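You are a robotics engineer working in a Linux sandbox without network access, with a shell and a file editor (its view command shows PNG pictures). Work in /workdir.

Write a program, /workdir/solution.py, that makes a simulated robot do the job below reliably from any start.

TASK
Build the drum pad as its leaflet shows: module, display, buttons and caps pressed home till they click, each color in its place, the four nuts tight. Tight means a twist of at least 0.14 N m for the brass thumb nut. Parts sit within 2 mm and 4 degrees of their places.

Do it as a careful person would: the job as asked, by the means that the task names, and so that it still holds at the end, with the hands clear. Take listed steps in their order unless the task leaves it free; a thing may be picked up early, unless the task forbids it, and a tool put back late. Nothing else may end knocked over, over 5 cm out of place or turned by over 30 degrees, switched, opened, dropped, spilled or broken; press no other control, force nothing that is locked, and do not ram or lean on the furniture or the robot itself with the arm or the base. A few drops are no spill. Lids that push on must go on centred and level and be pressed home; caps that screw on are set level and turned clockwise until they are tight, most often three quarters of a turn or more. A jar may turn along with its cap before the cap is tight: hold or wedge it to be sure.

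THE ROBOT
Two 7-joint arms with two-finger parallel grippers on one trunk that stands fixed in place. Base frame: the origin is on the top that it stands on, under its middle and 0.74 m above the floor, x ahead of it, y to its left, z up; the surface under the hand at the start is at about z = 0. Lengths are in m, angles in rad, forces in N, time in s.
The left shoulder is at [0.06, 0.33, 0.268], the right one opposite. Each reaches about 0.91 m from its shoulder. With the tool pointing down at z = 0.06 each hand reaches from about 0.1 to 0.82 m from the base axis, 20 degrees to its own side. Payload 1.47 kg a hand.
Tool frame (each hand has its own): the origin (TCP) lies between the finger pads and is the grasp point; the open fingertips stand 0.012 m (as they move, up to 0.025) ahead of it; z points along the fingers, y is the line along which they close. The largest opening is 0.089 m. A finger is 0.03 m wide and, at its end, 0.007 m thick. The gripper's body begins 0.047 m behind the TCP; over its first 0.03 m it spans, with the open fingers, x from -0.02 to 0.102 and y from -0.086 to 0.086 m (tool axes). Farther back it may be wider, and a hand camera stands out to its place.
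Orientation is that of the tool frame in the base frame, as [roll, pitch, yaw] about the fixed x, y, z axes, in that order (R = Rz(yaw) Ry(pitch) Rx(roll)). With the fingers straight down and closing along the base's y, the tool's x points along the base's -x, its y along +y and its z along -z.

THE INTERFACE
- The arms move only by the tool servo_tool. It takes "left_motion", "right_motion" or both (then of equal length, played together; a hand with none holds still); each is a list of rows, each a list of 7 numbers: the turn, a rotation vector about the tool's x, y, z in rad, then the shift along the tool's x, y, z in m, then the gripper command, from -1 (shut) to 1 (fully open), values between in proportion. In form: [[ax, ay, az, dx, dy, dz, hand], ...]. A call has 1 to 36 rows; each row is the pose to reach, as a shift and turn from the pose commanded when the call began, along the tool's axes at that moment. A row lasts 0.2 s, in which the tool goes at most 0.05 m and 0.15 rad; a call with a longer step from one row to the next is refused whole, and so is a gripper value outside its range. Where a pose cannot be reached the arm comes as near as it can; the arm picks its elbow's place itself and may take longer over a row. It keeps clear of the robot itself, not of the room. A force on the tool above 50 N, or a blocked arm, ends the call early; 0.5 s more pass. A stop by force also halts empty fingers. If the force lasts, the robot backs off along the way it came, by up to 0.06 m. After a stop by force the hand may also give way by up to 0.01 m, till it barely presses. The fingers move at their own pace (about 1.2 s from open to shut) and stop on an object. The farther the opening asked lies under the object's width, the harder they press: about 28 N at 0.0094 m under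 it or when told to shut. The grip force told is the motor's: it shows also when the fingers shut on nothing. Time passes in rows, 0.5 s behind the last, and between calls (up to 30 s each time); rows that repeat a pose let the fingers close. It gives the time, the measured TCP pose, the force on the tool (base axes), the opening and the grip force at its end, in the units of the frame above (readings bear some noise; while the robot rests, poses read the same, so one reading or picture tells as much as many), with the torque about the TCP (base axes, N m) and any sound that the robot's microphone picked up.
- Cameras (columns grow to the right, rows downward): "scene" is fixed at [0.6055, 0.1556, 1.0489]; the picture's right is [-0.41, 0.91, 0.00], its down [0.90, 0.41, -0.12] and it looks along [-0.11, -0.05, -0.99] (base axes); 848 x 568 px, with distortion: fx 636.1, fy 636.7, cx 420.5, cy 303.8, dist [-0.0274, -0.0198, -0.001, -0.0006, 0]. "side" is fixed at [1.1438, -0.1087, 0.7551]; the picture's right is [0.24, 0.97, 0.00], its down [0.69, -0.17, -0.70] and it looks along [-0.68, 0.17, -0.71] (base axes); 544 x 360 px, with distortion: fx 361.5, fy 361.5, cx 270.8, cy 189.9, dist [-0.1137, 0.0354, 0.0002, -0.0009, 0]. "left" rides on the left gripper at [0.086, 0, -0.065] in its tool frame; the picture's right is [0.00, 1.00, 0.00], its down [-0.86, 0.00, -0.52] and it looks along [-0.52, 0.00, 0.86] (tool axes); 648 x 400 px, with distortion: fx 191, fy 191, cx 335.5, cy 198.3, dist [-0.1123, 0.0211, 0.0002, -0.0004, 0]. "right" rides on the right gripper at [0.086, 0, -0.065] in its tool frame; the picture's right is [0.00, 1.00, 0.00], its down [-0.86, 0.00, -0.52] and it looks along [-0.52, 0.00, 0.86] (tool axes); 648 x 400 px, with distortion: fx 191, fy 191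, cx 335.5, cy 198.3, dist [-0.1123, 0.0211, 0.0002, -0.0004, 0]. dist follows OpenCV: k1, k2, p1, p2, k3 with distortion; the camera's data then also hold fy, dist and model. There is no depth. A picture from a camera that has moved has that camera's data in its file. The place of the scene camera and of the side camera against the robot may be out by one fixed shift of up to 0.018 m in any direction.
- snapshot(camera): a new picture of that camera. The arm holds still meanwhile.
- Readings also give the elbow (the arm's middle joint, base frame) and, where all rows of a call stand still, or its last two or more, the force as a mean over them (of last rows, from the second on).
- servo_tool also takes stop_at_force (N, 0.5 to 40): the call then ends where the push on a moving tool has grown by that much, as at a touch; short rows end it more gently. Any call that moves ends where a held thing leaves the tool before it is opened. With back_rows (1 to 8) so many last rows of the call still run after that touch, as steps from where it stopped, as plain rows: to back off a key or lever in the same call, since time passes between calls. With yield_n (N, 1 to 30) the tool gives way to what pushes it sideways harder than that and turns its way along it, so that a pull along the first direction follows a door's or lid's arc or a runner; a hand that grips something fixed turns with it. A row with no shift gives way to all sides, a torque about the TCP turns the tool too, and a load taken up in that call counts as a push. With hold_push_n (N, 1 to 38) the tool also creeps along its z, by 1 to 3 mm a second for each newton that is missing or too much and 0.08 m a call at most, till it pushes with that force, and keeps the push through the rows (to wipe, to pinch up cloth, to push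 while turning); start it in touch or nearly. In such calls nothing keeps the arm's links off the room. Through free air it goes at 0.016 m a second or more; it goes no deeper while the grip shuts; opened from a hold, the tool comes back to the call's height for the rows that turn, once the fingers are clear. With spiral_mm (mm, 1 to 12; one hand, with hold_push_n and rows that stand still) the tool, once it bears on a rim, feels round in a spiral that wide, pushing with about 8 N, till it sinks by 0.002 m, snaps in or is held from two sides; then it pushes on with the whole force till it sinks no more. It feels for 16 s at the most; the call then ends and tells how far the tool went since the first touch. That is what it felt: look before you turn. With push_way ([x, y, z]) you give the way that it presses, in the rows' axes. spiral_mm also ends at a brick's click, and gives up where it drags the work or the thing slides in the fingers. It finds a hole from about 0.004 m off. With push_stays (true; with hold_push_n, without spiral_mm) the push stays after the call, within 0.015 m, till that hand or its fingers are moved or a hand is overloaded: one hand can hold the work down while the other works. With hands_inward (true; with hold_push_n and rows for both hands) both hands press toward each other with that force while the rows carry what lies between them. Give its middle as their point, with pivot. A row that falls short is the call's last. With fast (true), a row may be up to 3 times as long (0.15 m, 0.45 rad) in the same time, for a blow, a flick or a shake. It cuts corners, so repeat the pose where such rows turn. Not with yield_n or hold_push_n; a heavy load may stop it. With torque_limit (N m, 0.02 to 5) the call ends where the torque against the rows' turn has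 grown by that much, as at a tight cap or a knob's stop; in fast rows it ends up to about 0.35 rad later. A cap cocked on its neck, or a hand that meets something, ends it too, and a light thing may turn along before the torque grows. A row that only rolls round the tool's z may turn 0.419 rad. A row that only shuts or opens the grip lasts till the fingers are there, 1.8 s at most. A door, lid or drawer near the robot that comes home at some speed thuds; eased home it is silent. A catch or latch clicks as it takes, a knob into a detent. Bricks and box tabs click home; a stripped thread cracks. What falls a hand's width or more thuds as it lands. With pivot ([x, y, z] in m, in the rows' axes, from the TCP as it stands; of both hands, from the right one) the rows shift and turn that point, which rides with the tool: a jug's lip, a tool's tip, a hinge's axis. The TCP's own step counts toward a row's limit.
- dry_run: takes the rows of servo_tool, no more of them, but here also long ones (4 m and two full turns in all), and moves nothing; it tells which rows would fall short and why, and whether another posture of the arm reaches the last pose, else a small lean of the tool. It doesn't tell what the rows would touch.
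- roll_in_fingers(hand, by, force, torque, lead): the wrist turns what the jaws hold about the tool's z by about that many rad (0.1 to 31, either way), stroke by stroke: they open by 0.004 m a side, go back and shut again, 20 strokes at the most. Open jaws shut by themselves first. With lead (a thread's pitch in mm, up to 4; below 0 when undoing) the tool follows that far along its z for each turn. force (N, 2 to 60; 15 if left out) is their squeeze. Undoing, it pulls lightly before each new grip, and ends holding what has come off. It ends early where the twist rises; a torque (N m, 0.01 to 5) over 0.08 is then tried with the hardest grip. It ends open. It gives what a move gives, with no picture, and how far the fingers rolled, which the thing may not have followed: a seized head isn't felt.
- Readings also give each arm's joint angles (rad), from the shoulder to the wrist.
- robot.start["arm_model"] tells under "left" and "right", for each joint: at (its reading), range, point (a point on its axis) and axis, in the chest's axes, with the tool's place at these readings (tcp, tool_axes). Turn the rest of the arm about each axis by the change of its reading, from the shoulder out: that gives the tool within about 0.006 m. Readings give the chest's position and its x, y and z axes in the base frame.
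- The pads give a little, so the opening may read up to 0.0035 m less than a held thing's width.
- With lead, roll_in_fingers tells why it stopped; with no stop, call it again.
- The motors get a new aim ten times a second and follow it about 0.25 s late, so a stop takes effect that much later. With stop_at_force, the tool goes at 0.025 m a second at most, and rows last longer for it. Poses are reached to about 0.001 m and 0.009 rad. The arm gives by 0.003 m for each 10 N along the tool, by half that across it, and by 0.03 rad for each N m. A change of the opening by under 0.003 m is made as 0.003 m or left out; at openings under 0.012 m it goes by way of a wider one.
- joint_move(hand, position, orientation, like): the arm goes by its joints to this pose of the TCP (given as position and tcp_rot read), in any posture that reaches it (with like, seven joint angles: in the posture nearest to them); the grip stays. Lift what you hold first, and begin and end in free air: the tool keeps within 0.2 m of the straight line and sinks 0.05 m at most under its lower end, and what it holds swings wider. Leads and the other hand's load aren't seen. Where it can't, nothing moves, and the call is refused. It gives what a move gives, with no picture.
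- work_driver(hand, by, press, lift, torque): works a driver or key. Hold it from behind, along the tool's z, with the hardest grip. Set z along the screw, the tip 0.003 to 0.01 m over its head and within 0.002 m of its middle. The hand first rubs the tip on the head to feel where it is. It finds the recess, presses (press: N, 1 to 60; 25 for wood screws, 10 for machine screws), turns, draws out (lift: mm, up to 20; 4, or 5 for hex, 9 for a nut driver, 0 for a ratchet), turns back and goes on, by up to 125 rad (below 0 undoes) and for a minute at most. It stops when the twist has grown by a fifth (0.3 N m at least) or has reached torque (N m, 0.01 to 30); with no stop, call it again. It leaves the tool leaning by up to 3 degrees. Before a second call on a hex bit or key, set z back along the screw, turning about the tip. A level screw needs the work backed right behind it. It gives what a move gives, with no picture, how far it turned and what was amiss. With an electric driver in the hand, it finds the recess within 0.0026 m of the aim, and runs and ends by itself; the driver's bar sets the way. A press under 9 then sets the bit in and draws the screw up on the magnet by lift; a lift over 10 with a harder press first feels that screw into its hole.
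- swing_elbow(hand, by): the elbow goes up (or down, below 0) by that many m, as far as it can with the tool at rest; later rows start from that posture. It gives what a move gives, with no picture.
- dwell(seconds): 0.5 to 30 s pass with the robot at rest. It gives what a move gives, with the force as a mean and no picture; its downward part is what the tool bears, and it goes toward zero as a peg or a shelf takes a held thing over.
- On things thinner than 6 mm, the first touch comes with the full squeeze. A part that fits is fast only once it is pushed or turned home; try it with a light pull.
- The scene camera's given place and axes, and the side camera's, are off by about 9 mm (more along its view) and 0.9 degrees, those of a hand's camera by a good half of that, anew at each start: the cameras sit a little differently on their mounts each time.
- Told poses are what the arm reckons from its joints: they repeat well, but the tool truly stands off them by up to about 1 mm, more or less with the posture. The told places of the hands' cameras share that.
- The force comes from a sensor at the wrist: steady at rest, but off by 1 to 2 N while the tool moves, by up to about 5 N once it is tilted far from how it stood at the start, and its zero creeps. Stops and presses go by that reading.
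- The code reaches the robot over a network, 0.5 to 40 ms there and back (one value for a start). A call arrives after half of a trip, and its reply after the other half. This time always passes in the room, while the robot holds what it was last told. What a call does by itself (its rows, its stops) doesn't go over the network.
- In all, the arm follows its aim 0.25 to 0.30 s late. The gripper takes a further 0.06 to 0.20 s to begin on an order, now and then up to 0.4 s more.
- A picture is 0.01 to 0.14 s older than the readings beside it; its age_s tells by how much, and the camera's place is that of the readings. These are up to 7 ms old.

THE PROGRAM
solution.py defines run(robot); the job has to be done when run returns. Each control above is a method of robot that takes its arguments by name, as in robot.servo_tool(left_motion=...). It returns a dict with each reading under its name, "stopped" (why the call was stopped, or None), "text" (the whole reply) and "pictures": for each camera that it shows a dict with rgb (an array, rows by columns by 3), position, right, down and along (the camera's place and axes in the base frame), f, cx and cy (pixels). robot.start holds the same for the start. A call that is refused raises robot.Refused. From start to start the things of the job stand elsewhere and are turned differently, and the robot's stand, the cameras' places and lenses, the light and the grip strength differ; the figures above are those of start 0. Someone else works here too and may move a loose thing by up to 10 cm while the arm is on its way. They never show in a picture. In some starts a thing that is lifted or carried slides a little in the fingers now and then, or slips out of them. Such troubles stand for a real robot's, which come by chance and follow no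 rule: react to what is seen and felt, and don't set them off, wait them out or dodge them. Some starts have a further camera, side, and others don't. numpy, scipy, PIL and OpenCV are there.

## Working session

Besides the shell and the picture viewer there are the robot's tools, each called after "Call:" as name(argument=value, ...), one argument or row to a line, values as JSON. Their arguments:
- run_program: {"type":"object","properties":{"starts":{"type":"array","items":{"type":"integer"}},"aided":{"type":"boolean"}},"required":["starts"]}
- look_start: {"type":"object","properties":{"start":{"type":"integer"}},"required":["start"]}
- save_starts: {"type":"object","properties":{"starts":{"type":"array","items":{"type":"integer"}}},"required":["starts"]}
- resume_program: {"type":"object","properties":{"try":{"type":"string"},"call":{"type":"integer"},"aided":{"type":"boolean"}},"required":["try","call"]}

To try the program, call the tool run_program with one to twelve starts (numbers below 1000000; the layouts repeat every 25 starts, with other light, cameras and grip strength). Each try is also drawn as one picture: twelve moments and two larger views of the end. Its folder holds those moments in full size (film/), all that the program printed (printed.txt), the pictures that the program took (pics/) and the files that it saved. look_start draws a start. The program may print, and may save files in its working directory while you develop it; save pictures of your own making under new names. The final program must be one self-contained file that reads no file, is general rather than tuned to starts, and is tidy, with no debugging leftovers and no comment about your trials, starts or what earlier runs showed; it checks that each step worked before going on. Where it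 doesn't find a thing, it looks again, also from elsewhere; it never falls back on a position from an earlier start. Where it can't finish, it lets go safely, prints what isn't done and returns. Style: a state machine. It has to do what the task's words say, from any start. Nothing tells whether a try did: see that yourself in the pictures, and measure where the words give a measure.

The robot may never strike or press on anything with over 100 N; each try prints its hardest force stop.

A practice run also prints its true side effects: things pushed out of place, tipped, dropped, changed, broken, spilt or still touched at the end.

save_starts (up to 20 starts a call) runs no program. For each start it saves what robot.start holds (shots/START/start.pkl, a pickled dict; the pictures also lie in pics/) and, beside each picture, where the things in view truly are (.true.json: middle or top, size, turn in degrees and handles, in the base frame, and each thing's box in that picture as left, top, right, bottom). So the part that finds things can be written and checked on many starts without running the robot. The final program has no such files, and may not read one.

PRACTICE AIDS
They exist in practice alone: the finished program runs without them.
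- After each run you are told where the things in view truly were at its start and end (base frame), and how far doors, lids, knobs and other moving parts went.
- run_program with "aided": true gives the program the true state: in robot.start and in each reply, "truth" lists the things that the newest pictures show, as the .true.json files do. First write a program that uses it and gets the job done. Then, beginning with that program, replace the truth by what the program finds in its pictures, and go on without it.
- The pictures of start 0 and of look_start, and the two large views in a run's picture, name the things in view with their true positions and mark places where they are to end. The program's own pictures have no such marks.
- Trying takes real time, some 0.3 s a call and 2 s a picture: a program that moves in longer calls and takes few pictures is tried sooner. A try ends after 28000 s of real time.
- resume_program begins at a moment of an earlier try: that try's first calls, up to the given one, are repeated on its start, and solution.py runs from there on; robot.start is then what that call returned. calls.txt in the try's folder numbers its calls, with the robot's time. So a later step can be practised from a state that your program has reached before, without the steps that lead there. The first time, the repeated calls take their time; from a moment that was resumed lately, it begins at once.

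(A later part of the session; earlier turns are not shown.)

```bash
cd /workdir && cat src/d_arm.py
```

```text
# ------------------------------------------------------------------------------------------------
# The arms
# ------------------------------------------------------------------------------------------------

WRIST = np.array([0, 0, -0.25])
BRISK = (0.08, 0.3)
CARRYING = (0.035, 0.25)
STEADY = (0.03, 0.14)
SLOW = (0.005, 0.1)
FEELING = (0.002, 0.1)
ELBOW_HELD = [0, 1, 3, 4, 5, 6]


class Setback(Exception):
    """Something didn't go as it should; the text tells what."""


class FellShort(Setback):
    """An arm couldn't get to where it was sent."""


class Arm:
    """One arm: its readings, the pose last commanded (aim), its kinematics and its moves."""

    def __init__(self, robot, side):
        self.robot, self.side = robot, side
        chest = Pose(robot.start["chest position"], np.transpose(robot.start["chest axes"]))
        model = robot.start["arm_model"][side]
        self.zero, self.limits = np.array(model["at"]), np.array(model["range"])
        self.pivots, self.hinges = chest(model["point"]), unit(model["axis"] @ chest.R.T)
        tool_axes = turn(turn_vector(np.transpose(model["tool_axes"])))
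        self.tool = chest * Pose(model["tcp"], tool_axes)
        self.shoulder, self.senses = self.pivots[0], np.sign(self.hinges[:, 2])
        outward = np.sign(self.shoulder[1]) * 25 * DEG
        self.home = Pose(self.shoulder + 0.27 * level(outward), pointing(outward)).at_height(0.36)
        self.mount, self.bias, self.grip = MOUNT, np.zeros(3), FULL_OPENING
        self.missed, self.clicked, self.leaflet_top = [], False, UP[None]
        self.read(robot.start)
        self.aim = self.pose

    def read(self, reply):
        def value(name):
            return np.array(reply[f"{self.side}_{name}"], float)

        axes = Rotation.from_euler("xyz", value("tcp_rot")).as_matrix()
        self.reading = Pose(value("position"), axes)
        self.joints, self.opening = value("joint angles"), float(value("gripper_width"))
        self.force = value("ft_force")
        self.clicked |= any(sound in str(reply.get("heard")) for sound in ("snap", "click"))
        return reply

    @property
    def pose(self):
        return self.reading.shifted(self.bias)

    @property
    def twist(self):
        """How far the last joint has turned the camera's side to the left."""
        return self.joints[6] * self.senses[6]

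    def look(self):
        return View(self.robot.snapshot(camera=self.side)["pictures"][self.side], self)

    def azimuth(self, point):
        return heading(point - self.shoulder)

    def forward(self, joints):
        """For rows of joint angles: the tool's poses, and a point and the axis of each joint."""
        link, points, axes = Poses(0 * joints[:, :3], [np.eye(3)] * len(joints)), [], []
        for pivot, hinge, angles in zip(self.pivots, self.hinges, (joints - self.zero).T):
            points.append(link.p + link.R @ pivot)
            axes.append(link.R @ hinge)
            turned = link.R @ Rotation.from_rotvec(np.outer(angles, hinge)).as_matrix()
            link = Poses(points[-1] - turned @ pivot, turned)
        return link * self.tool, np.stack(points, 1), np.stack(axes, 1)

    def approach(self, joints, places, axes, free=slice(7)):
        """Joint angles one least step nearer to these tool poses, and how far off they were."""
        reached, points, hinges = self.forward(joints)
        error = np.c_[places - reached.p, turn_vector(axes @ reached.R.transpose(0, 2, 1))]
        slope = np.concatenate([np.cross(hinges, reached.p[:, None] - points), hinges], 2)[:, free]
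        step = np.linalg.solve(slope @ slope.transpose(0, 2, 1) + 1e-4 * np.eye(slope.shape[1]),
                               slope @ error[..., None])[..., 0]
        joints = joints.copy()
        joints[:, free] += step / np.maximum(1, np.abs(step).max(1, keepdims=True) / 0.5)
        return joints, np.abs(error).max(1)

    def spare(self, joints):
        return np.minimum(joints - self.limits[:, 0], self.limits[:, 1] - joints).min(1)

    def gap(self, joints):
        """How far the upper arm, its bulge at the shoulder and the forearm keep off the leaflet."""
        _, points, axes = self.forward(joints)
        share = np.linspace(0, 1, 12)[:, None]

        def link(first, last, share):
            return points[:, [first]] + share * (points[:, [last]] - points[:, [first]])

        inward = -np.sign(self.shoulder[1]) * axes[:, [1]]
        links = [(link(1, 2, share), 0.045),
                 (link(1, 2, 0.565 * share - 0.065) + inward * (0.053 + 0.036 * share),
                  0.044 + 0.031 * share),
                 (link(3, 5, share), 0.065 + 0.04 * ramp(np.abs(joints[:, 4, None, None]), 0.2, 1))]
        gaps = [np.linalg.norm(middle[:, :, None] - self.leaflet_top, axis=3) - radius
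                for middle, radius in links]
        return np.min(gaps, (0, 2, 3))

    def polar(self, tools):
        """The wrist's radius and azimuth about the shoulder, and the tool's angles from there."""
        wrist = tools.p + tools.R @ WRIST
        yaw, lean, roll = pointing_angles(tools.R)
        azimuth = self.azimuth(wrist)
        return np.array([apart(wrist, self.shoulder), azimuth, wrap(yaw - azimuth), lean, roll])

    def postures(self, tools):
        """Joint angles with the elbow high for these poses, and which are in easy reach."""
        _, azimuth, twist, lean, roll = self.polar(tools)
        joints = np.tile([0, 0, 0, 1.6, 0, np.pi - 1.6, 0], (len(tools), 1))
        joints[:, 0], joints[:, 6] = azimuth * self.senses[0], twist * self.senses[6]
        for share in np.minimum(np.arange(15) / 7, 1):
            axes = pointing(azimuth + twist, lean * share, roll * share)
            places = tools.p + (tools.R - axes) @ WRIST
            joints, error = self.approach(joints, places, axes, ELBOW_HELD)
        easy = ((error < MM) & (self.spare(joints) > 0.1) & (joints[:, 1] > -1)
                & (joints[:, 3] > 0.4) & (joints[:, 5] > 0.3))
        for pose in self.missed:
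            easy &= (np.linalg.norm(tools.p - pose.p, axis=1) > 0.08) | (
                (tools.R * pose.R).sum((1, 2)) < 1 + 2 * np.cos(0.3))
        return joints, easy

    def arc(self, goal, ease=0):
        """A way round the shoulder to goal. With ease, the arm is drawn in and righted on it."""
        ends = self.polar(Poses.of(self.aim, goal))
        ends[2, 0] = self.twist + wrap(ends[2, 0] - self.twist)
        share = np.linspace(0, 1, 25)
        radius, azimuth, twist, lean, roll = ends[:, :1] + share * np.diff(ends)
        bow = ease * np.sin(np.pi * share)
        axes = pointing(azimuth + twist, lean * (1 - bow), roll * (1 - bow))
        wrist = self.shoulder + (radius + bow * (0.42 - radius) / 2)[:, None] * level(azimuth)
        places = wrist - axes @ WRIST
        places[:, 2] = self.aim.p[2] + share * (goal.p[2] - self.aim.p[2])
        return Poses(places, axes)

    def play(self, poses, **options):
        """Runs through poses, one a row. True if it was stopped on the way."""
        command = float(np.clip(2 * self.grip / FULL_OPENING - 1, -1, 1))
        for first in range(0, len(poses), 36):
            rows, last = [], np.zeros(3)
            for pose in poses[first:first + 36]:
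                vector = turn_vector(self.aim.R.T @ pose.R)
                last = min(vector, vector - 2 * np.pi * unit(vector),
                           key=lambda v: np.linalg.norm(v - last))
                rows.append([*map(float, last), *map(float, self.aim.local(pose.p)), command])
            if self.heed(self.robot.servo_tool(**{f"{self.side}_motion": rows}, **options), pose):
                return True
        return False

    def go_by_joints(self, joints):
        """In free air, takes the posture nearest to joints that has the tool at its aim."""
        angles = Rotation.from_matrix(self.aim.R).as_euler("xyz")
        reply = self.robot.joint_move(hand=self.side, position=(self.aim.p - self.bias).tolist(),
                                      orientation=angles.tolist(), like=joints.tolist())
        if self.heed(reply, self.aim):
            raise Setback(f"the {self.side} arm was stopped on its way")

    def heed(self, reply, goal):
        """Takes in the reply to a move to goal. True if it was stopped."""
        self.read(reply)
        self.aim = self.pose if reply["stopped"] else goal
        if "left the tool" in str(reply["stopped"]):
            raise Setback("it left the fingers")
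        return bool(reply["stopped"])

    @staticmethod
    def spaced(path, pace):
        """Picks rows from a finely sampled path, evenly and no farther apart than pace allows."""
        steps = np.array([a.step_to(b) for a, b in zip(path, path[1:])])
        lengths = (np.linalg.norm(steps.reshape(-1, 2, 3), axis=2) / pace).max(1) + 1e-9
        gone, rows = np.r_[0, np.cumsum(lengths)], []
        for mark in np.linspace(0, gone[-1], int(np.ceil(gone[-1])) + 1)[1:]:
            k = min(np.searchsorted(gone, mark), len(steps)) - 1
            rows.append(path[k].nudged(steps[k] * (mark - gone[k]) / lengths[k]))
        return rows

    def move(self, goal, pace=STEADY, **options):
        """A short, straight move. True if it was stopped."""
        return self.play(self.spaced([self.aim, goal], pace), **options)

    def lift(self, by):
        return self.move(self.aim.raised(by))

    def lower(self, by, force, pace=FEELING):
        """Goes down by so much, or till it touches with that force. True if it touched."""
        return self.move(self.aim.raised(-by), pace, stop_at_force=force)

    def before_sag(self, rows):
        """How many of the rows can be run before the elbow sinks aside or nears the leaflet."""
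        joints = self.joints[None]
        for count, pose in enumerate(rows):
            for _ in range(2):
                joints, _ = self.approach(joints, pose.p, pose.R)
            if abs(joints[0, 2]) > 0.55 or self.gap(joints)[0] < 0.02:
                return count
        return len(rows)

    def right_elbow(self):
        """With the tool at rest in free air, swings the elbow upright or away from the leaflet."""
        joints, ways, scores = np.tile(self.joints, (2, 1)), [], []
        possible = np.ones(2, bool)
        for swing in np.linspace(self.joints[2], [-0.35, 0.35], 30):
            joints = np.c_[joints[:, :2], swing, joints[:, 3:]]
            for _ in range(2):
                joints, error = self.approach(joints, self.aim.p, self.aim.R, ELBOW_HELD)
            possible &= (error < MM) & (self.spare(joints) > 0.08) | (not ways)
            ways.append(joints)
            score = np.minimum(self.gap(joints), 0.03) - 0.01 * np.abs(swing)
            scores.append(np.where(possible, score, -1))
        last, side = np.unravel_index(np.argmax(scores), np.shape(scores))
        way = np.array(ways)[:last + 1, side]
        while abs(way[-1, 2] - way[0, 2]) > 0.08:
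            astray = np.linalg.norm(self.forward((way + way[0]) / 2)[0].p - self.aim.p, axis=1)
            way = way[max(1, (np.maximum.accumulate(astray) < 6 * MM).sum() - 1):]
            self.go_by_joints(way[0])

    def follow(self, path, goal, pace):
        """Goes up to a path, along it and down to goal, and rights the elbow on it as needed."""
        def rows_of(*leg):
            still = all(pose.near(leg[0], 0.1 * MM, 0.001) for pose in leg)
            return [] if still else self.spaced(leg, pace) + [leg[-1]]

        up, along, down = rows_of(self.aim, path[0]), rows_of(*path), rows_of(path[-1], goal)
        rows, least = up + along + down or [goal], len(up)
        while rows:
            count = self.before_sag(rows)
            if len(rows) == len(down):
                count = len(rows)
            sagging = count < len(rows)
            if sagging:
                count = min(max(count, least), len(rows) - len(down))
            if self.play(rows[:count], fast=pace is not STEADY):
                raise Setback(f"the {self.side} arm was stopped on its way")
            if sagging:
                with contextlib.suppress(self.robot.Refused):
                    self.right_elbow()
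            rows, least = rows[count:], 1
        if not self.pose.near(goal, 2 * MM, 0.015):
            self.play([goal] * 2)
        if not self.pose.near(goal, 2 * MM, 0.015) and self.pose.near(goal, 15 * MM, 0.1):
            self.aim = self.pose
            self.move(goal)
        if not self.pose.near(goal, 3 * MM, 0.03):
            self.aim = self.pose
            self.missed.append(goal)
            raise FellShort(f"the {self.side} arm fell short")

    def settle(self, goal, distance=0.45 * MM, angle=0.012):
        """Sinks a little, and takes out what the readings show it to be off the line above goal."""
        for _ in range(3):
            step = self.pose.step_to(goal)
            step[3:] *= np.linalg.norm(step[3:]) > angle
            if np.linalg.norm(step[:2]) < distance and not step[3:].any():
                break
            self.move(self.aim.nudged(np.r_[0.7 * step[:2], -MM, 0.7 * step[3:]]))

    def open_to(self, opening):
        self.grip = opening
        self.play([self.aim])

    def press(self, forces, floor):
        """Presses down in stages, giving way sideways, till it clicks or the tool is at floor.

        forces(z) is the most that it may press with at the height z. It ends without load.
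        """
        zero = self.force
        self.lower(self.pose.p[2] - floor, 4, (0.003, 0.1))
        for _ in range(30):
            push, z = self.force - zero, self.pose.p[2]
            if self.clicked or push[2] > forces(z) - 1 or z < floor:
                break
            depth = np.clip((forces(z) - push[2]) / 3.5, 0.7, 3.5)
            self.move(self.aim.shifted(np.r_[push[:2] / 7, -depth] * MM))
        self.move(self.pose)

    def roll_to(self, twist, step=0.41, **options):
        """Turns about the tool's axis till the last joint stands at twist. True if stopped."""
        angles = np.linspace(0, self.twist - twist, int(abs(self.twist - twist) / step) + 2)[1:]
        return self.play([self.aim * Pose.flat((0, 0, 0), a) for a in angles], **options)

    def unwind(self):
        """In free air, brings the joints back to the usual posture if they have left it."""
        joints = self.postures(Poses.of(self.pose))[0][0]
        if np.abs(joints - self.joints).max() > 1.3:
            self.go_by_joints(joints)
```

```bash
cd /workdir && cat src/e_parts.py
```

```text
# ------------------------------------------------------------------------------------------------
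# Finding the small parts
# ------------------------------------------------------------------------------------------------

EVEN = np.array([1.2 * MM, 1.2 * MM, 1e-5, 1e-4, 1e-4, 0.1])
ASKEW = np.array([1.2 * MM, 1.2 * MM, 1.2 * MM, 0.12, 0.12, 0.12])
SEATED = np.array([0.6 * MM, 0.6 * MM, 1.5 * MM, 0.02, 0.02, 0.03])
GRASPED = np.array([1.2 * MM, 1e-5, 1e-5, 1e-4, 1e-4, 0.1])
SEEN_SHORT = {"button": 0.65 * MM, "nut": 0.3 * MM, "display": 0.3 * MM}


class Part:
    """A small part as it was seen.

    score tells how well its shape suited the pictures, and lead by how much better than any other
    guess. freedom is how far a fit may move it, and nothing of it shows below the height floor.
    """

    def __init__(self, kind, colour, pose, overturned=False):
        self.kind, self.colour, self.pose, self.overturned = kind, colour, pose, overturned
        self.shape = OVERTURNED[kind][0] if overturned else SHAPES[kind]
        self.tint = "slate" if overturned else colour
        self.score, self.lead, self.freedom, self.floor = 0.0, 0.0, EVEN, -np.inf

    def at(self, pose):
        moved = copy.copy(self)
        moved.pose = pose
        return moved

    def edges(self, view):
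        edges, bold = self.shape.edges(self.pose.local(view.camera.p))
        edges = placed(edges, self.pose)
        seen = view.sees(edges[:, :3]) & (edges[:, 2] > self.floor)
        return edges[seen], bold[seen]

    @property
    def skin(self):
        return self.pose(self.shape.skin)


def ramp(value, low, high):
    return np.clip((value - low) / (high - low), 0, 1).astype(np.float32)


def paint(view, mat):
    """Gives a view its layers: how much each pixel has each colour, and the edges' directions."""
    pixels = view.project(mat[view.sees(mat)])
    over_mat = np.zeros_like(view.clear)
    over_mat[tuple(pixels.T[::-1].astype(int))] = 1
    over_mat = cv2.morphologyEx(over_mat, cv2.MORPH_CLOSE, np.ones((11, 11)))
    wood = view.sample(pixels)
    wood = wood[(wood[:, 2] < 0.87 * wood[:, 1]) & (wood[:, 2] > 0.55 * wood[:, 1])
                & (wood[:, 0] > wood[:, 1]) & (wood[:, 0] < 1.4 * wood[:, 1]) & (wood[:, 0] < 250)]
    wood = np.median(wood / wood[:, 1:2], 0) if len(wood) > 40 else np.array([1.19, 1, 0.74])
    rgb = cv2.GaussianBlur(view.rgb, (0, 0), 0.6)
    r, g, b = np.moveaxis(np.log((rgb + 6) / (175 * wood + 6)).astype(np.float32), -1, 0)
    a, c = r - g, b - g
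    backdrop = cv2.medianBlur(view.rgb[..., 2].astype(np.uint8), 91 if view.arm else 61)
    gleam = np.log((rgb[..., 2] + 6) / (backdrop + 6.0))
    grey = ramp(c, 0.04, 0.13) * ramp(c, 0.6, 0.4) * ramp(abs(a + 0.1), 0.35, 0.2)
    gold = ramp(c, -0.12, -0.35) * ramp(a, -0.45, -0.3) * ramp(a + 0.2 * c, 0.3, 0.15)
    warm = ramp(a + 0.2 * c, -0.16, -0.06)
    blue = ramp(c, 0.36, 0.6) * ramp(a, -0.05, -0.25)
    tints = {
        "red": ramp(a, 0.2, 0.55) * ramp(c, -0.15, 0.05) * ramp(c, 0.7, 0.5),
        "green": ramp(a, -0.3, -0.6) * ramp(c, 0.25, 0.05), "blue": blue,
        "yellow": gold * (1 - 0.6 * warm), "brass": gold * (0.4 + 0.6 * warm),
        "white": grey * ramp(gleam + 0.5 * over_mat, 0.1, 0.33),
        "slate": np.maximum(blue, grey * ramp(gleam, -0.25, -0.6))}
    view.tints = {colour: (255 * tint).astype(np.uint8) for colour, tint in tints.items()}
    view.shade = g.copy()
    shades = np.stack([0.5 * g, a, 1.3 * c], -1)
    dx, dy = (cv2.Sobel(shades, -1, *order, scale=1 / 8) for order in ((1, 0), (0, 1)))
    field = np.stack([(dx * dx - dy * dy).sum(2), 2 * (dx * dy).sum(2)], -1)
    field /= np.linalg.norm(field, axis=2, keepdims=True) + 0.028 ** 2
    view.fields = [cv2.GaussianBlur(field * view.clear[..., None], (0, 0), s) for s in (0.6, 1.5)]


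def sharpness(view, point):
    """Pixels a mm at point, counting less toward the picture's rim."""
    local = view.camera.local(point)
    return view.focus[0] * MM / np.linalg.norm(local, axis=-1) * np.sqrt(abs(unit(local)[..., 2]))


def shifted_points(part, points, steps):
    """Points of the part after each small shift and turn of it."""
    reach = points @ part.pose.R.T
    return part.pose.p + steps[:, None, :3] + reach + np.cross(steps[:, None, 3:], reach)


def hole_merit(part, view, steps):
    """For each step, whether the end that faces the view is dark in its middle as it should be."""
    eye = unit(part.pose.local(view.camera.p))
    end = np.sign(eye[2])
    reach = around(5.5, 6) + UP * end * part.shape.height / 2
    points = shifted_points(part, reach, steps)
    shades = view.sample(view.project(points), view.shade)
    dark = ramp(np.median(shades[:, 1:], axis=1) - shades[:, 0], 0.08, 0.4)
    merit = 2 * dark - 1 if end in part.shape.holes else -dark
    return merit * ramp(abs(eye[2]), 0.25, 0.55) * view.sees(points[0]).all()


def suit(part, views, steps=np.zeros((1, 6)), blur=False):
    """For each small shift and turn of the part, how well its edges suit the pictures."""
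    total, weight = np.zeros(len(steps)), 1e-9
    for view in views:
        edges, bold = part.edges(view)
        if not bold.any():
            continue
        points, scale = edges[:, :3], sharpness(view, part.pose.p)
        ways = np.concatenate([np.broadcast_to(np.eye(3)[:, None], (3,) + points.shape),
                               np.cross(np.eye(3)[:, None], points - part.pose.p),
                               [edges[:, 3:], 0 * points]])
        pixels = view.project(points + 1e-4 * ways)
        slopes = (pixels[:7] - pixels[7]) / 1e-4
        normal = unit(slopes[6])[:, ::-1] * [1, -1]
        double = np.c_[normal[:, 0] ** 2 - normal[:, 1] ** 2, 2 * normal.prod(1)]
        pixels = pixels[7] + np.tensordot(steps, slopes[:6], 1)
        merit = np.einsum("sek,ek->s", view.sample(pixels, view.fields[blur]), double)
        for side in (1, -1):
            beside = pixels[:, bold] + side * (1.3 + 1.2 * scale * blur) * normal[bold]
            merit += side * view.tint(beside, part.tint).sum(1)
        middle = (pixels[:, bold] + pixels.mean(1, keepdims=True)) / 2
        merit += 0.5 * (view.tint(middle, part.tint) - 0.7).sum(1)
        if part.shape.holes and not blur:
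            merit += 5 * hole_merit(part, view, steps)
        total += merit * scale
        weight += (bold.sum() + 0.3 * (~bold).sum()) * scale
    return total / weight / 2


SCATTER = np.random.default_rng(0).standard_normal((5, 150, 6)) * np.sign(np.arange(150))[:, None]


def unrest(part, ground, steps):
    """For each step, by how much the part would sink into the ground or lack support."""
    points = shifted_points(part, part.shape.skin[::3], steps)
    sunk = (ground.widened(-3)(points) - points[..., 2]).max(1)
    gaps = points[..., 2] - ground.widened(3)(points)
    sides = [(points[0] - part.pose.p) @ level(a * 60 * DEG) > 2 * MM for a in range(6)]
    hanging = np.max([gaps[:, side].min(1) for side in sides], 0)
    return np.maximum(sunk - 0.8 * MM, 0) + np.maximum(hanging - MM, 0)


def improve(part, views, spread, ground=None):
    """The part moved, within a few times spread, to where it suits the pictures best."""
    def merit(steps, blur):
        scores = suit(part, views, steps, blur)
        return scores - 40 * unrest(part, ground, steps) if ground else scores

    for scatter, size in zip(SCATTER, (1, 0.7, 0.5, 0.3, 0.15)):
        steps = scatter * spread * size
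        if not part.shape.box:
            steps[:, 3:] -= np.outer(steps[:, 3:] @ part.pose.axis, part.pose.axis)
        part = part.at(part.pose.nudged(steps[np.argsort(-merit(steps, size > 0.5))[:5]].mean(0)))
    part.score = float(merit(np.zeros((1, 6)), False)[0])
    return part


def polish(part, views, freedom, reaches=(1.5, 1)):
    """The part fitted to a fraction of a pixel."""
    start = part.pose
    for reach in reaches:
        pose, edges = part.pose, [e[bold] for e, bold in map(part.edges, views)]
        traced = [view.trace(e, reach) for view, e in zip(views, edges)]
        points = [pose.local(e[:, :3]) for e in edges]
        moved = start.step_to(pose)

        def residuals(step):
            return np.concatenate([edge_misfit(view, pose.nudged(step)(p), t)
                                   for view, p, t in zip(views, points, traced)])

        part = part.at(pose.nudged(
            least_squares(residuals, 6, lambda s: (moved + s) / freedom, 0.5, 2)))
    return part


def turn_to_tab(part, views):
    """A display turned so that its gold tab lies where the pictures show it; others as they are."""
    if part.kind != "display" or part.overturned:
        return part
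    angles = np.arange(0, 360, 2) * DEG
    spots = part.pose(np.array([9, 10.5, 12])[:, None, None] * MM * level(angles - np.pi / 2)
                      + UP * (part.shape.height / 2 + 0.7 * MM))
    gold = sum((view.sample(view.project(spots)) @ [1, 0, -0.8]).sum(0).clip(0)
               * sharpness(view, part.pose.p) for view in views)
    gold = ramp(gold - np.median(gold), *np.array([0.3, 0.7]) * (np.ptp(gold) + 1))
    return part.at(part.pose * Pose.flat((0, 0, 0), heading(gold @ level(angles))))


def groove(part, view):
    """How deep a dark ring shows on the near side of the part's top, as around a nut's collar."""
    eye = unit(part.pose.local(view.camera.p))
    ways = level(heading(eye) + np.linspace(-0.8, 0.8, 7))
    spots = np.arange(4, 8.6, 0.5)[:, None, None] * MM * ways + UP * part.shape.height / 2
    shades = view.sample(view.project(part.pose(spots)), view.shade).mean(1)
    rims = np.minimum(np.maximum.accumulate(shades), np.maximum.accumulate(shades[::-1])[::-1])
    return (rims - shades).max() * (eye[2] > 0.3)


def discoloured(part, view):
    """The share of the display or the module that the view shows in another colour than its own."""
    foot, sketch = part.pose * Pose(-UP * part.shape.height / 2), np.zeros_like(view.clear)
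    eye = foot.local(view.camera.p)
    for points, blue in sorted(PIECES[part.kind], key=lambda p: -abs(p[0][:, 2].mean() - eye[2])):
        pixels = view.project(foot(points)).round().astype(np.int32)
        cv2.fillConvexPoly(sketch, cv2.convexHull(pixels), 1 + blue)
    inside = sketch * view.clear > 0
    bluish = ramp(view.rgb[inside] @ [-1.05, 0, 1], 5, 25)
    return np.abs(bluish + 1 - sketch[inside]).sum() / (inside.sum() + 1)


def in_fingers(part, view):
    """The pose of a held part in the tool's frame, as the hand's view shows it.

    The pads square the module's flat sides, so its turn is known better than it can be seen.
    """
    views = [view.in_tool_frame()]
    freedom = GRASPED * [1, 1, 1, 1, 1, 0.001 if part.kind == "module" else 1]
    fit = improve(part, views, freedom)
    if part.shape.holes:
        upturned = improve(part.at(part.pose * Pose(R=turn([np.pi, 0, 0]))), views, freedom)
        fit = upturned if upturned.score > fit.score - 0.05 else fit
    reaches = (6, 4, 2.5, 1.5, 1) if part.shape.box else (4, 2.5, 1.5, 1)
    pose = polish(fit, views, 2 * freedom, reaches).pose
    return pose.shifted([SEEN_SHORT.get(part.kind, 0), 0, 0])


def attitudes(part, askew):
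    """The ways in which such a part can rest on even ground, or askew against a step."""
    kind, yaws = part.kind, np.arange(0, 360, 15) * DEG
    if part.overturned:
        return [Rotation.from_euler("ZXZ", [a, tilt * DEG, roll * DEG]).as_matrix()
                for tilt, roll in OVERTURNED[kind][1] for a in yaws]
    if part.shape.box:
        leans = [turn(level(a) * 25 * DEG) for a in yaws[::4]] if askew else [np.eye(3)]
        return [lean @ turn(UP * a) for lean in leans for a in yaws]
    lying = (84, 65, 108) if kind == "button" else (90, 55, 125)
    tipped = ([(25, yaws[::3]), (155, yaws[::3]), (lying[1], yaws), (lying[2], yaws)] if askew
              else [(0, [0]), (180, [0]), (lying[0], yaws)])
    return [turn(UP * a) @ turn([0, tilt * DEG, 0]) for tilt, headings in tipped for a in headings]


def alike(a, b, angle=40 * DEG):
    """Whether two parts are of one kind and turned much the same way."""
    axes = slice(0 if a.shape.box else 2, 3)
    return a.kind == b.kind and (a.pose.R * b.pose.R).sum(0)[axes].min() > np.cos(angle)


def match(guess, ground, views):
    """The likeliest poses near a guess for such a part at rest on the ground."""
    shape, point = guess.shape, guess.pose.p
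    size = np.abs(shape.skin).max()
    ticks = np.arange(-8, 9) * 2 * MM
    shifts = np.array([(x, y, 0, 0, 0, 0) for x in ticks for y in ticks
                       if np.hypot(x, y) < 0.6 * size + 2 * MM])
    levels = np.unique(ground(point + ring(0, 0, 0, size / MM + 6, 16)[:, :3]))
    fits = []
    for askew in (False, True) if len(levels) > 1 and not guess.overturned else (False,):
        rough = []
        for axes in attitudes(guess, askew):
            part = guess.at(Pose(point, axes).at_height(shape.depth(axes)))
            points = shifted_points(part, shape.skin[::3], shifts)
            rises = np.maximum((ground.widened(-3)(points) - points[..., 2]).max(1), levels[0])
            if not askew:
                rises = levels[np.abs(rises[:, None] - levels).argmin(1)]
            steps = shifts + np.outer(rises, [0, 0, 1, 0, 0, 0])
            scores = suit(part, views[:3], steps, True)
            part.pose, part.score = part.pose.nudged(steps[scores.argmax()]), scores.max()
            rough.append(part)
        starts, most = [], 8 if guess.overturned else 4
        for part in sorted(rough, key=lambda part: -part.score):
            if len(starts) < most and part.score > 0.2 and not any(alike(part, s) for s in starts):
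                starts.append(part)
        for part in starts:
            part.freedom = ASKEW if askew else EVEN
            fit = improve(part, views, part.freedom, ground)
            fit.score -= 0.025 * askew + 0.13 * fit.overturned
            if fit.kind == "nut":
                fit.score -= np.mean([groove(fit, view) for view in views])
                fit.score -= 0.05 * (fit.pose.tilt < 35 * DEG)
            fits.append(fit)
    return fits


def match_either_way(kind, colour, point, ground, views):
    """A list of the likeliest pose for the display or the module, upright or overturned."""
    def merit(fit):
        return fit.score - 2 * np.mean([discoloured(fit, view) for view in views])

    guesses = [Part(kind, colour, Pose(point), overturned) for overturned in (False, True)]
    return sorted((fit for guess in guesses for fit in match(guess, ground, views)), key=merit)[-1:]


def match_seat(kind, colour, seat, ground, views):
    """The likeliest poses for such a part that has dropped into that seat."""
    part = Part(kind, colour, seat)
    part.freedom, part.floor = SEATED, ground.widened(-4)(seat.p) - MM
    return [improve(part.at(seat.raised(rise * MM)), views, SEATED) for rise in (1, 5, 9)]


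def blobs(views, grid, cell):
    """Places on a grid of points where the views agree on a colour, the clearest first."""
    weights = [view.sees(grid) * sharpness(view, grid) ** 2 for view in views]
    pixels = [view.project(grid) for view in views]
    found = []
    for colour in KINDS:
        share = sum(w * view.tint(p, colour)
                    for view, w, p in zip(views, weights, pixels)) / (sum(weights) + 0.05)
        core = ndimage.gaussian_filter(share, 4 * MM / cell)
        rise = core - 0.8 * ndimage.gaussian_filter(share, 20 * MM / cell)
        peaks = (rise == ndimage.maximum_filter(rise, int(18 * MM / cell))) & (rise > 0.2)
        found += list(zip(rise[peaks], itertools.repeat(colour), grid[peaks]))
    return sorted(found, key=lambda blob: -blob[0])


def identify(colour, point, ground, views, seats, laid):
    """The part of that colour near point, on the ground or in one of the free seats, or None."""
    sought = {step.kind: step.colour for step in seats
              if step.kind in OVERTURNED and colour in (step.colour, "slate")}
    fits = [fit for kind in KINDS[colour] if kind not in sought
            for fit in match(Part(kind, colour, Pose(point)), ground, views)]
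    for kind in sought:
        fits += match_either_way(kind, sought[kind], point, ground, views)
    fits += [fit for step, seat in seats.items()
             if step.kind in KINDS[colour] and apart(seat.p, point) < 0.02
             for fit in match_seat(step.kind, colour, seat, ground, views)]
    if not fits:
        return None
    for fit in fits:
        if laid and alike(fit, laid) and apart(fit.pose.p, laid.pose.p) < 0.025:
            fit.score += 0.1
    best = max(fits, key=lambda fit: fit.score)
    best.lead = best.score - max([fit.score for fit in fits if not alike(fit, best)], default=0)
    best = polish(turn_to_tab(best, views), views, best.freedom, (1.5, 1, 1))
    best.floor = -np.inf
    return best
```

```bash
cd /workdir && cat src/b_kit.py
```

```text
# ------------------------------------------------------------------------------------------------
# The kit. Its frames have u to the right and v upward in the leaflet's view from above.
# ------------------------------------------------------------------------------------------------

MAT = 9 * MM
BUTTON_HOLES = [(u, v) for v in (-8, -50) for u in (-72, -24, 24, 72)]
SHAFTS = [(u, 52) for u in (-72, -38, 38, 72)]
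STUDS = [(-100, -72), (100, 72), (100, -72), (-100, 72)]
PINS = [(-48, -29), (48, -29), (78, 19)]


def is_purple(rgb):
    r, g, b = np.moveaxis(rgb, -1, 0)
    return ((b > 1.25 * g + 6) & (r > 1.05 * g + 3) & (b > r)).astype(np.float32)


def is_green(rgb):
    r, g, b = np.moveaxis(rgb, -1, 0)
    return ((g > 1.25 * r + 4) & (g > 1.1 * b + 4)).astype(np.float32)


def is_charcoal(rgb):
    g = rgb[..., 1]
    return ((np.ptp(rgb, axis=-1) < 0.3 * g + 6) & (g < 135)).astype(np.float32)


def block(u, v, width, depth, low, high):
    """A box given in mm, as its lowest and its highest corner."""
    return np.array([(u - width / 2, v - depth / 2, low),
                     (u + width / 2, v + depth / 2, high)]) * MM


def reverse(edges):
    return edges * [1, 1, 1, -1, -1, -1]


def riser(spacing, length):
    return [block(side * spacing, 0, 10, length, 0, 23) for side in (-1, 1)] + [
        block(0, 0, 2 * spacing, 14, 0, 16)]


class Panel:
    """One of the three large things. Its origin is the middle of its top, which rests at rest."""

    def __init__(self, size, rest, tint, face, edges, blocks, stand=()):
        self.size, self.rest, self.tint = np.array(size) * MM, rest * MM, tint
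        self.face, self.edges = np.vstack(face)[:, :3], np.vstack(edges)
        self.blocks, self.stand = blocks, stand

    def covers(self, pose, points, margin=0.0):
        return (np.abs(pose.local(points)[..., :2]) < self.size / 2 + margin).all(-1)


PANELS = {
    "case": Panel(
        (220, 164), 49, is_purple, [frame(0, 0, 0, 195, 140, 6, 5)],
        [frame(0, 0, 0, 219.7, 163.6, 18, 14), frame(0, 0, 0, 212.1, 156, 14, 10),
         frame(0, 0, -30.6, 148.9, 99.4, 14, 10)] + [ring(u, v, -28, 4.6, 8) for u, v in PINS],
        [block(0, 0, 220, 164, -40, -31)] + [block(u, v, 6, 6, -40, 15) for u, v in STUDS]
        + [block(u, v, 11, 11, -40, 0) for u, v in STUDS]
        + [block(u, 0, 4, 164, -40, 0) for u in (-108, 108)]
        + [block(0, v, 220, 4, -40, 0) for v in (-80, 80)]),
    "board": Panel(
        (180, 132), 25, is_green, [frame(0, 0, 0, 165, 70, 6, 3), frame(0, -10, 0, 90, 40, 3, 1)],
        [frame(0, 0, 0, 179.4, 131.4, 16, 12)] + [ring(u, v, 0, 2.5, 6) for u, v in PINS]
        + [frame(u + side, v, 0, 6.6, 10.6, 1, 2) for u, v in BUTTON_HOLES for side in (-5, 5)],
        [block(0, 0, 180, 132, -2, 0), block(0, 16, 20, 20, 0, 16), block(-54, 19, 36, 8, 0, 9),
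         block(0, 52, 20, 8, 0, 11.6)] + [block(u, v, 13, 13, 0, 8) for u, v in SHAFTS]
        + [block(u, v, 6, 6, 0, 42) for u, v in SHAFTS], riser(55, 96)),
    "plate": Panel(
        (220, 164), 27, is_charcoal,
        [frame(0, 0, 0, 195, 150, 6, 5), frame(0, 0, 0, 100, 55, 4, 0)],
        [frame(0, 0, 0, 219.6, 163.6, 16, 12), ring(0, 52, 0, 16.6, 20)]
        + [ring(u, v, 0, 12.1, 14) for u, v in BUTTON_HOLES]
        + [ring(u, v, 0, 4.7, 6) for u, v in SHAFTS],
        [block(0, 0, 220, 164, -4, 0)], riser(48, 122)),
}
MAT_BLOCK = block(0, -35.5, 856, 307, 0, 9)
LEAFLET = np.array([(-211, 0, 2), (211, 0, 2), (211, 146, 268), (-211, 146, 268)])
LEAFLET_EDGES = np.vstack([line(LEAFLET[k - 1], LEAFLET[k], 20) for k in range(4)])
LEAFLET_BLOCKS = [block(0, 146, 422, 292 * (1 - k / 14), 0, 268 * (k + 1) / 14) for k in range(14)]


class Shape:
    """A small part, about its middle: drums (radius, from, to) and a box in mm, and marks on its
    two ends. Seen from outside, every edge has the part's own colour on its left.

    The box shows edges of its own only if the shape is boxy.
    """

    def __init__(self, height, drums, top=(), bottom=(), box=None, bevel=0, holes=(), boxy=False):
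        self.height, self.box, self.holes, self.boxy = height * MM, box, holes, boxy
        down = np.r_[0, 0, self.height / 2, np.zeros(6)]
        skin = [ring(0, 0, z, r, int(r * 2.5))[:, :3] for radius, low, high in drums
                for z in np.linspace(low, high, int((high - low) / 3) + 2) for r in (radius, 4)]
        self.skin = np.vstack(skin + ([box_points(*np.array(box) * MM, 3 * MM)] if box else []))
        self.skin -= down[:3]
        drums = [(radius, max(low, bevel), min(high, height - bevel))
                 for radius, low, high in drums]
        self.drums = (np.reshape(drums, (-1, 3)) - [0, height / 2, height / 2]) * MM
        self.top, self.bottom = (np.reshape(marks, (-1, 6)) - down[:6] for marks in (top, bottom))
        rims = [(ring(0, 0, z, radius, int(radius * 1.8)), way * UP)
                for radius, *ends in drums for z, way in zip(ends, (-1, 1))]
        self.rims = np.vstack([box_rims(*box) if boxy else np.zeros((0, 9))] + [
            np.c_[rim, np.cross(rim[:, 3:], UP) + way] for rim, way in rims]) - down

    def edges(self, eye):
        """The edges that show from eye, in the part's frame, and which of them part two colours."""
        rows = [self.rims]
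        for radius, low, high in self.drums:
            half = np.arccos(min(1, radius / np.hypot(*eye[:2])))
            count = int((high - low) / (3.5 * MM) * np.hypot(*unit(eye)[:2]) + 0.5)
            for share in (-1, -0.5, -0.17, 0.17, 0.5, 1) if self.holes else (-1, 1):
                out = level(heading(eye) + share * half)
                rows += [[np.r_[radius * out + UP * z, UP, out]]
                         for z in low + (high - low) * (np.arange(count) + 0.5) / max(count, 1)]
        points, tangents, outward = np.hsplit(np.vstack(rows), 3)
        rays = (points + 0.2 * MM * outward - eye)[:, None]
        shown, bold = self.free(eye, rays, 1), self.free(eye, rays, 9)
        sense = np.sign((np.cross(tangents, eye - points) * outward).sum(1, keepdims=True))
        marks = np.vstack([self.top[unit(eye - self.top[:, :3])[:, 2] > 0.2],
                           self.bottom[unit(eye - self.bottom[:, :3])[:, 2] < -0.2]])
        return (np.vstack([np.c_[points, tangents * sense][shown], marks]),
                np.r_[bold[shown], np.ones(len(marks), bool)])

    def free(self, eye, rays, limit):
        """Which rays from eye miss the part, up to limit times their length."""
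        enter, leave = np.sort((self.drums[:, 1:] - eye[2]) / (rays[..., 2:] + 1e-12), axis=2).T
        nearest = (-(rays[..., :2] @ eye[:2]) / ((rays[..., :2] ** 2).sum(2) + 1e-12)).T
        share = np.clip(nearest, enter, np.minimum(leave, limit)).T
        gap = np.linalg.norm(eye[:2] + share[..., None] * rays[..., :2], axis=2)
        missed = ((gap > self.drums[:, 0]) | (enter.T > limit)).all(1)
        if self.boxy:
            faces = (np.array(self.box) * MM - UP * self.height / 2 - eye) / (rays + 1e-12)
            missed &= faces.min(1).max(1) > faces.max(1).min(1, initial=limit)
        return missed

    def depth(self, axes):
        """How far it reaches below its middle when turned so."""
        return -float((self.skin @ axes[2]).min())


SHAPES = {
    "button": Shape(38.5, [(11.6, 0, 26.5), (14.4, 26.5, 30.8), (11.1, 30.8, 38.5)], bevel=0.7),
    "cap": Shape(17.6, [(9.2, 0, 17.6)], bottom=ring(0, 0, 0, 3.3, 8), bevel=0.9, holes=(-1,)),
    "nut": Shape(13, [(6.2, 0, 3.8), (9.8, 3.8, 13)], reverse(ring(0, 0, 13, 2.7, 6)),
                 ring(0, 0, 0, 2.7, 6), bevel=0.1, holes=(-1, 1)),
    "display": Shape(20, [(14.8, 9.2, 18.4)], reverse(np.vstack([
        ring(0, 0, 20.1, 13.5, 16)[np.r_[:10, 14:16]], frame(0, -10.5, 20.7, 9.6, 5.5, 5, 4)])),
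        box=[(-13, -7, 0), (13, 7, 20)]),
    "module": Shape(14, [], np.vstack([
        frame(0, 0, 11.1, 46.1, 20.1, 12, 4), reverse(frame(4, 0, 12, 9, 9, 3, 3)),
        reverse(frame(-18.6, 0, 14.1, 8, 8, 3, 3)[:9])]), box=[(-23, -10, 0), (23, 10, 12)]),
}
# How these two show when overturned, in blue and black, and the tilts and rolls they then rest at.
OVERTURNED = {
    "display": (Shape(20, [(14.8, 9, 19.5)], box=[(-12, -6.2, 0), (12, 6.2, 9)], boxy=True),
                [(46, 0), (180, 0), (90, 0), (90, 45), (90, 90), (90, 135)]),
    "module": (Shape(14, [], box=[(-23, -10, 0), (23, 10, 12)], boxy=True), [(90, 0), (180, 0)]),
}
# Their pieces, as points on them, and whether each is blue.
PIECES = {
    "display": [(box_points(*block(0, 0, 23, 11, 0, 9), 1), False),
                (np.vstack([ring(0, 0, z, 14.4, 16)[:, :3] for z in (9.2, 19.5)]), True),
                (ring(0, 0, 20, 13.2, 16)[:, :3], False)],
    "module": [(box_points(*block(0, 0, 45, 19, 0, 9.5), 1), False),
               (box_points(*block(0, 0, 45, 19, 9.5, 11), 1), True)],
}
KINDS = {"red": ("button", "cap"), "green": ("button", "cap"), "white": ("button",),
         "blue": ("button", "cap", "module"), "yellow": ("button", "cap"), "brass": ("nut",),
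         "slate": ("display",)}


class Fit:
    """How a kind of part is held and fitted, in mm and N.

    width is what the fingers span on a band around the height waist, and neck what they span when
    they hold it for fitting, with their tips at the height tips. foot is its seat's height above
    the table. It meets its seat entry above that, and has found its way in if the force probe
    takes it below mouth.
    """

    def __init__(self, width, waist, band, neck, tips, foot, entry, mouth, probe):
        self.width, self.waist, self.band = width * MM, waist * MM, band * MM
        self.neck, self.tips = neck * MM, tips * MM
        self.foot, self.entry, self.mouth = foot * MM, entry * MM, mouth * MM
        self.probe = probe


FITS = {"board": Fit(20, 10, 16, 20, 5, 23, 7, 3, 8),
        "module": Fit(20, 6, 9, 20, 4, 25, 9.5, 7, 20),
        "display": Fit(30, 13, 7.5, 30, 10, 31, 6.5, 4, 14),
        "plate": Fit(24, 2, 4, 24, 0, 49, 18, 5.5, 8),
        "nut": Fit(19.4, 8.4, 9, 19.4, 3.5, 53, 11, 8, 8),
        "button": Fit(28.8, 28.6, 4, 22.2, 31.8, 26, 27, 6, 12),
        "cap": Fit(18.4, 8.8, 9, 18.4, 6, 55, 12, 8, 12)}


class Step:
    """A step of the leaflet: what is fitted, and its place in the case's frame."""

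    def __init__(self, kind, colour=None, at=(0, 0)):
        self.kind, self.colour, self.at = kind, colour, at
        top = ({"board": 25 * MM, "plate": 53 * MM}[kind] if kind in PANELS
               else FITS[kind].foot + SHAPES[kind].height / 2)
        self.place = Pose((at[0] * MM, at[1] * MM, top - PANELS["case"].rest))

    def __str__(self):
        return f"the {self.colour} {self.kind} at {self.at}" if self.colour else f"the {self.kind}"


ROW = ("red", "yellow", "green", "blue")
STEPS = ([Step("board"), Step("module", "blue", (-54, 19)), Step("display", "slate", (0, 52)),
          Step("plate")] + [Step("nut", "brass", at) for at in STUDS]
         + [Step("button", *s) for s in zip(ROW + ("white", "white", "red", "blue"), BUTTON_HOLES)]
         + [Step("cap", *s) for s in zip(ROW, SHAFTS)])


# ------------------------------------------------------------------------------------------------
# The hand
# ------------------------------------------------------------------------------------------------

FULL_OPENING = 0.089
PAD = 15 * MM
MOUNT = Pose((0.0863, 0, -0.065), np.array([[0, 1, 0], [-0.85574, 0, -0.5174],
                                            [-0.5174, 0, 0.85574]]).T)
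MOUNT_SPREAD = np.array([0.005, 0.005, 0.005, 0.01, 0.01, 0.01, 0.001])
FINGERTIPS = np.vstack([edge for side in (-1, 1) for edge in (
    line((15, side * 46, 10.8), (15, side * 51.3, 10.8), 2),
    line((15, side * 51.6, 10), (15, side * 51.6, -5), 4),
    line((10, side * 44.35, 10.3), (-15, side * 44.35, 10.3), 4),
    line((-15, side * 44.35, 8), (-15, side * 44.35, -15), 4))])


def tip_lead(opening):
    """How far the fingertips stand ahead of the TCP."""
    return float(np.interp(opening / MM, [0, 20, 30, 45, 60, 75, 89],
                           [24.4, 25.4, 25.1, 23.5, 21, 17.3, 12.5])) * MM


def hand_boxes(opening):
    """The hand as boxes in the tool frame: pads, fingers, links, palm, camera, body and wrist."""
    inner, tip = opening / 2 / MM, tip_lead(opening) / MM
    halves = [((-15, inner, tip - 19), (15, inner + 6.5, tip)),
              ((-16, inner, tip - 40), (16, inner + 12, tip - 19)),
              ((-18, inner, -47), (18, inner + 34, tip - 44))]
    boxes = [((x0, side * y0, z0), (x1, side * y1, z1))
             for (x0, y0, z0), (x1, y1, z1) in halves for side in (-1, 1)]
    boxes += [((-21, -66 - inner / 2, -80), (21, 66 + inner / 2, -47)),
              ((66, -22, -95), (103, 22, -47)),
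              ((-38, -60, -150), (38, 60, -80))]
    return np.array(boxes) * MM


@functools.lru_cache(64)
def hand_skin(opening):
    """Points on the hand. All but the pads have a margin around them."""
    margins = np.array([0, 0, 1, 1, 3, 3, 3, 3, 3]) * MM
    spacings = np.array([5, 5, 8, 8, 12, 12, 15, 13, 22]) * MM
    boxes = zip(hand_boxes(opening), margins, spacings)
    return np.vstack([box_points(low - margin, high + margin, spacing)
                      for (low, high), margin, spacing in boxes])
```

```bash
cd /workdir && grep -n -i "force on the tool\|above 50\|over 50\|stopped" runs/033_start54/out.txt | grep -v "'F " | head; echo; sed -n '/STATE #74/,/STATE #9[5-9]/p' runs/033_start54/out.txt | cut -c1-260 | head -60
```

```text
68:     #49 89.3 l servo n4 [ 470.  -110.7   58.1] w20.1 F [-0.5, 0.4, -0.4] Tz 0.0 q3 0.258 {'stop_at_force': 4} {'stopped': 'stopped in row 3: F was asked; the commanded p'}
118:     #90 167.5 l servo n19 [470.2  27.7  70.7] w55.9 F [-1.1, 0.6, 3.1] Tz -0.02 q3 0.449  {'stopped': 'stopped in row 19: the force on the tool passed its limit at 50 N (the readings are from'}
119:SETBACK the slate display at (0, 52) the left arm was stopped on its way
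120:Setback with the slate display at (0, 52): the left arm was stopped on its way.
193:     #150 283.9 l servo n4 [466.9 296.8  37.4] w29.6 F [0.0, -0.4, 0.8] Tz -0.05 q3 0.262 {'stop_at_force': 4} {'stopped': 'stopped in row 4: F was asked; the commanded p'}
216:     #169 324.4 l servo n4 [463.6 291.9  33.7] w29.6 F [-0.1, -0.6, 0.9] Tz -0.06 q3 0.182 {'stop_at_force': 4} {'stopped': 'stopped in row 4: F was asked; the commanded p'}
240:     #185 351.2 l servo n5 [ 433.3 -109.4   64.9] w29.9 F [0.2, -0.3, 0.2] Tz 0.01 q3 0.312 {'stop_at_force': 4} {'stopped': 'stopped in row 5: F was asked; the commanded p'}
296:     #230 431.9 r servo n4 [ 628.8 -219.2   42.3] w20.1 F [0.2, -0.2, 0.0] Tz 0.03 q3 0.031 {'stop_at_force': 4} {'stopped': 'stopped in row 4: F was asked; the commanded '}
346:     #266 496.4 r servo n6 [ 466.6 -162.6   61.4] w20.1 F [-0.3, -0.1, -0.1] Tz -0.01 q3 0.215 {'stop_at_force': 4} {'stopped': 'stopped in row 5: F was asked; the commanded '}

STATE #74 124.5 inspect the slate display at (0, 52) wall 300
     #75 127.0 r servo n9 [ 304.7 -443.8  359.9] w88.7 F [0.1, 0.1, -0.1] Tz -0.02 q3 -0.073  
     #76 129.4 l servo n8 [504.1  69.4 103.5] w55.6 F [0.3, -0.2, 0.0] Tz 0.0 q3 0.276  
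     #77 look left
     #78 131.9 l servo n9 [485.2  70.5  92.5] w55.6 F [0.0, 0.0, 0.2] Tz 0.0 q3 0.497  
     #79 look left
     #80 135.7 l servo n13 [496.2 124.3 154. ] w55.6 F [0.0, -0.5, 0.0] Tz 0.0 q3 0.161  
     #81 look left
     #82 139.8 l servo n17 [431.   72.5 153.6] w55.6 F [0.2, -0.1, 0.1] Tz 0.01 q3 0.424  
     #83 look left
  part sc 0.39 lead 0.39 tilt 89 r FIT c0.9 pick(l0 r0) put(l0 R0.43) ERR [-0.16  0.94 -0.23] tilt 90.0/90 yaw -0.90
STATE #83 139.8 inspect the slate display at (0, 52) wall 338
     #84 152.3 l servo n3 [508.   40.3 102.8] w55.6 F [0.2, -0.2, 0.0] Tz 0.01 q3 0.361  
     #85 look left
     #86 156.3 l servo n17 [465.5  40.8  87.5] w55.6 F [-0.2, 0.0, 0.1] Tz 0.0 q3 -0.044  
     #87 look left
     #88 163.0 l servo n7 [424.2 -18.4  63.4] w55.6 F [-0.4, 0.2, -0.3] Tz 0.0 q3 -0.042  
     #89 look left
     #90 167.5 l servo n19 [470.2  27.7  70.7] w55.9 F [-1.1, 0.6, 3.1] Tz -0.02 q3 0.449  {'stopped': 'stopped in row 19: the force on the tool passed its limit at 50 N (the readings are from'}
SETBACK the slate display at (0, 52) the left arm was stopped on its way
Setback with the slate display at (0, 52): the left arm was stopped on its way.
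STATE #90 167.5 recover the slate display at (0, 52) wall 370
     #91 168.4 l servo n2 [470.2  27.8  70.7] w55.9 F [-1.0, 0.7, 3.0] Tz -0.01 q3 0.449  
     #92 169.4 l servo n2 [470.2  28.4 118.4] w55.6 F [0.1, 0.3, -0.3] Tz 0.01 q3 0.483  
     #93 172.8 l servo n14 [303.4 442.  359.7] w88.7 F [0.1, 0.0, -0.3] Tz 0.0 q3 0.124  
     #94 173.8 l servo n2 [303.9 441.9 359.7] w88.7 F [0.2, 0.0, -0.2] Tz 0.0 q3 0.124  
STATE #94 173.8 inspect the slate display at (0, 52) wall 380
     #95 175.6 l servo n4 [470.4 231.6 202.1] w55.6 F [0.2, -0.6, -0.1] Tz 0.01 q3 0.546  
     #96 177.1 l joint n0 [469.7 231.9 202.1] w55.6 F [0.0, 0.1, -0.1] Tz 0.01 q3 0.007  
     #97 178.4 l servo n4 [469.9  16.4 103.4] w55.6 F [0.5, 0.0, 0.3] Tz 0.02 q3 0.215  
     #98 look left
     #99 181.1 l servo n10 [465.1  40.5  89.6] w55.6 F [0.2, -0.1, 0.0] Tz -0.01 q3 0.042  
     #100 look left
     #101 185.8 l servo n7 [423.9 -19.2  63.6] w55.6 F [0.1, 0.2, -0.1] Tz 0.01 q3 0.038  
     #102 look left
     #103 189.5 l servo n15 [468.7  24.1  96.9] w55.6 F [0.0, -0.1, -0.1] Tz 0.01 q3 0.517  
     #104 190.8 l joint n0 [468.2  23.6  96.7] w55.6 F [0.0, -0.1, -0.3] Tz 0.0 q3 0.042  
     #105 192.1 l servo n4 [471.   23.9  68.9] w57.1 F [-2.6, -1.9, 9.0] Tz -0.02 q3 0.101  
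     #106 193.1 l servo n2 [471.   24.1  68.9] w57.1 F [-2.6, -1.7, 8.9] Tz -0.06 q3 0.101  
     #107 193.8 l servo n1 [471.1  23.1  68.1] w58.5 F [-5.1, -5.1, 15.6] Tz -0.03 q3 0.101  
     #108 look left
     #109 196.6 l servo n10 [463.3  47.5  54.5] w55.6 F [0.1, -0.1, 0.1] Tz 0.01 q3 -0.117  
     #110 197.5 l servo n2 [463.4  47.5  54.7] w55.6 F [0.0, -0.1, 0.1] Tz 0.01 q3 -0.117  
     #111 198.3 l servo n1 [462.8  39.6  64.3] w55.6 F [-0.1, -0.1, -0.2] Tz 0.0 q3 -0.103  
     #112 look left
  part sc 0.38 lead 0.38 tilt 90 l stage c8.6 pick(l-14 r0) put(l70 R0.41) ERR [ 0.06  0.83 -0.24] tilt 90.0/90 yaw -0.33
STATE #112 198.3 take_part the slate display at (0, 52) wall 426
     #113 204.2 l servo n15 [465.3  39.4  87.5] w37.6 F [0.2, -0.1, -0.3] Tz -0.02 q3 -0.379  
     #114 206.8 l servo n10 [466.1  39.7  38.2] w37.6 F [0.2, 0.1, 0.2] Tz -0.01 q3 -0.328 {'stop_at_force': 6} 
     #115 208.2 l servo n1 [466.1  39.6  38.4] w29.6 F [0.3, 0.1, 0.7] Tz -0.01 q3 -0.328  
STATE #115 208.2 set_down the slate display at (0, 52) wall 436
     #116 213.4 l servo n23 [464.9 292.6  83.7] w29.6 F [0.1, -0.4, -0.1] Tz -0.05 q3 0.068  
     #117 215.7 l servo n9 [465.2 292.6  40.1] w29.6 F [0.0, 0.0, 0.2] Tz -0.02 q3 0.072 {'stop_at_force': 4} 
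     #118 217.1 l servo n4 [465.1 292.8  33.8] w29.6 F [-0.5, 0.0, 3.0] Tz -0.07 q3 0.073 {'stop_at_force': 4} 
     #119 218.1 l servo n1 [465.2 293.2  32.7] w38.4 F [-0.1, -0.3, 0.1] Tz -0.03 q3 0.073  
     #120 219.0 l servo n2 [464.9 291.6  82.8] w38.4 F [0.1, -0.5, 0.0] Tz -0.07 q3 0.084  
STATE #120 219.0 inspect the slate display at (0, 52) wall 450
     #121 221.4 l servo n8 [496.3 311.7 104.7] w56.4 F [0.0, -0.3, 0.0] Tz 0.01 q3 0.106  
     #122 look left
     #123 224.6 l servo n13 [460.  278.9  94. ] w56.4 F [0.1, 0.2, 0.2] Tz 0.01 q3 0.084  
```

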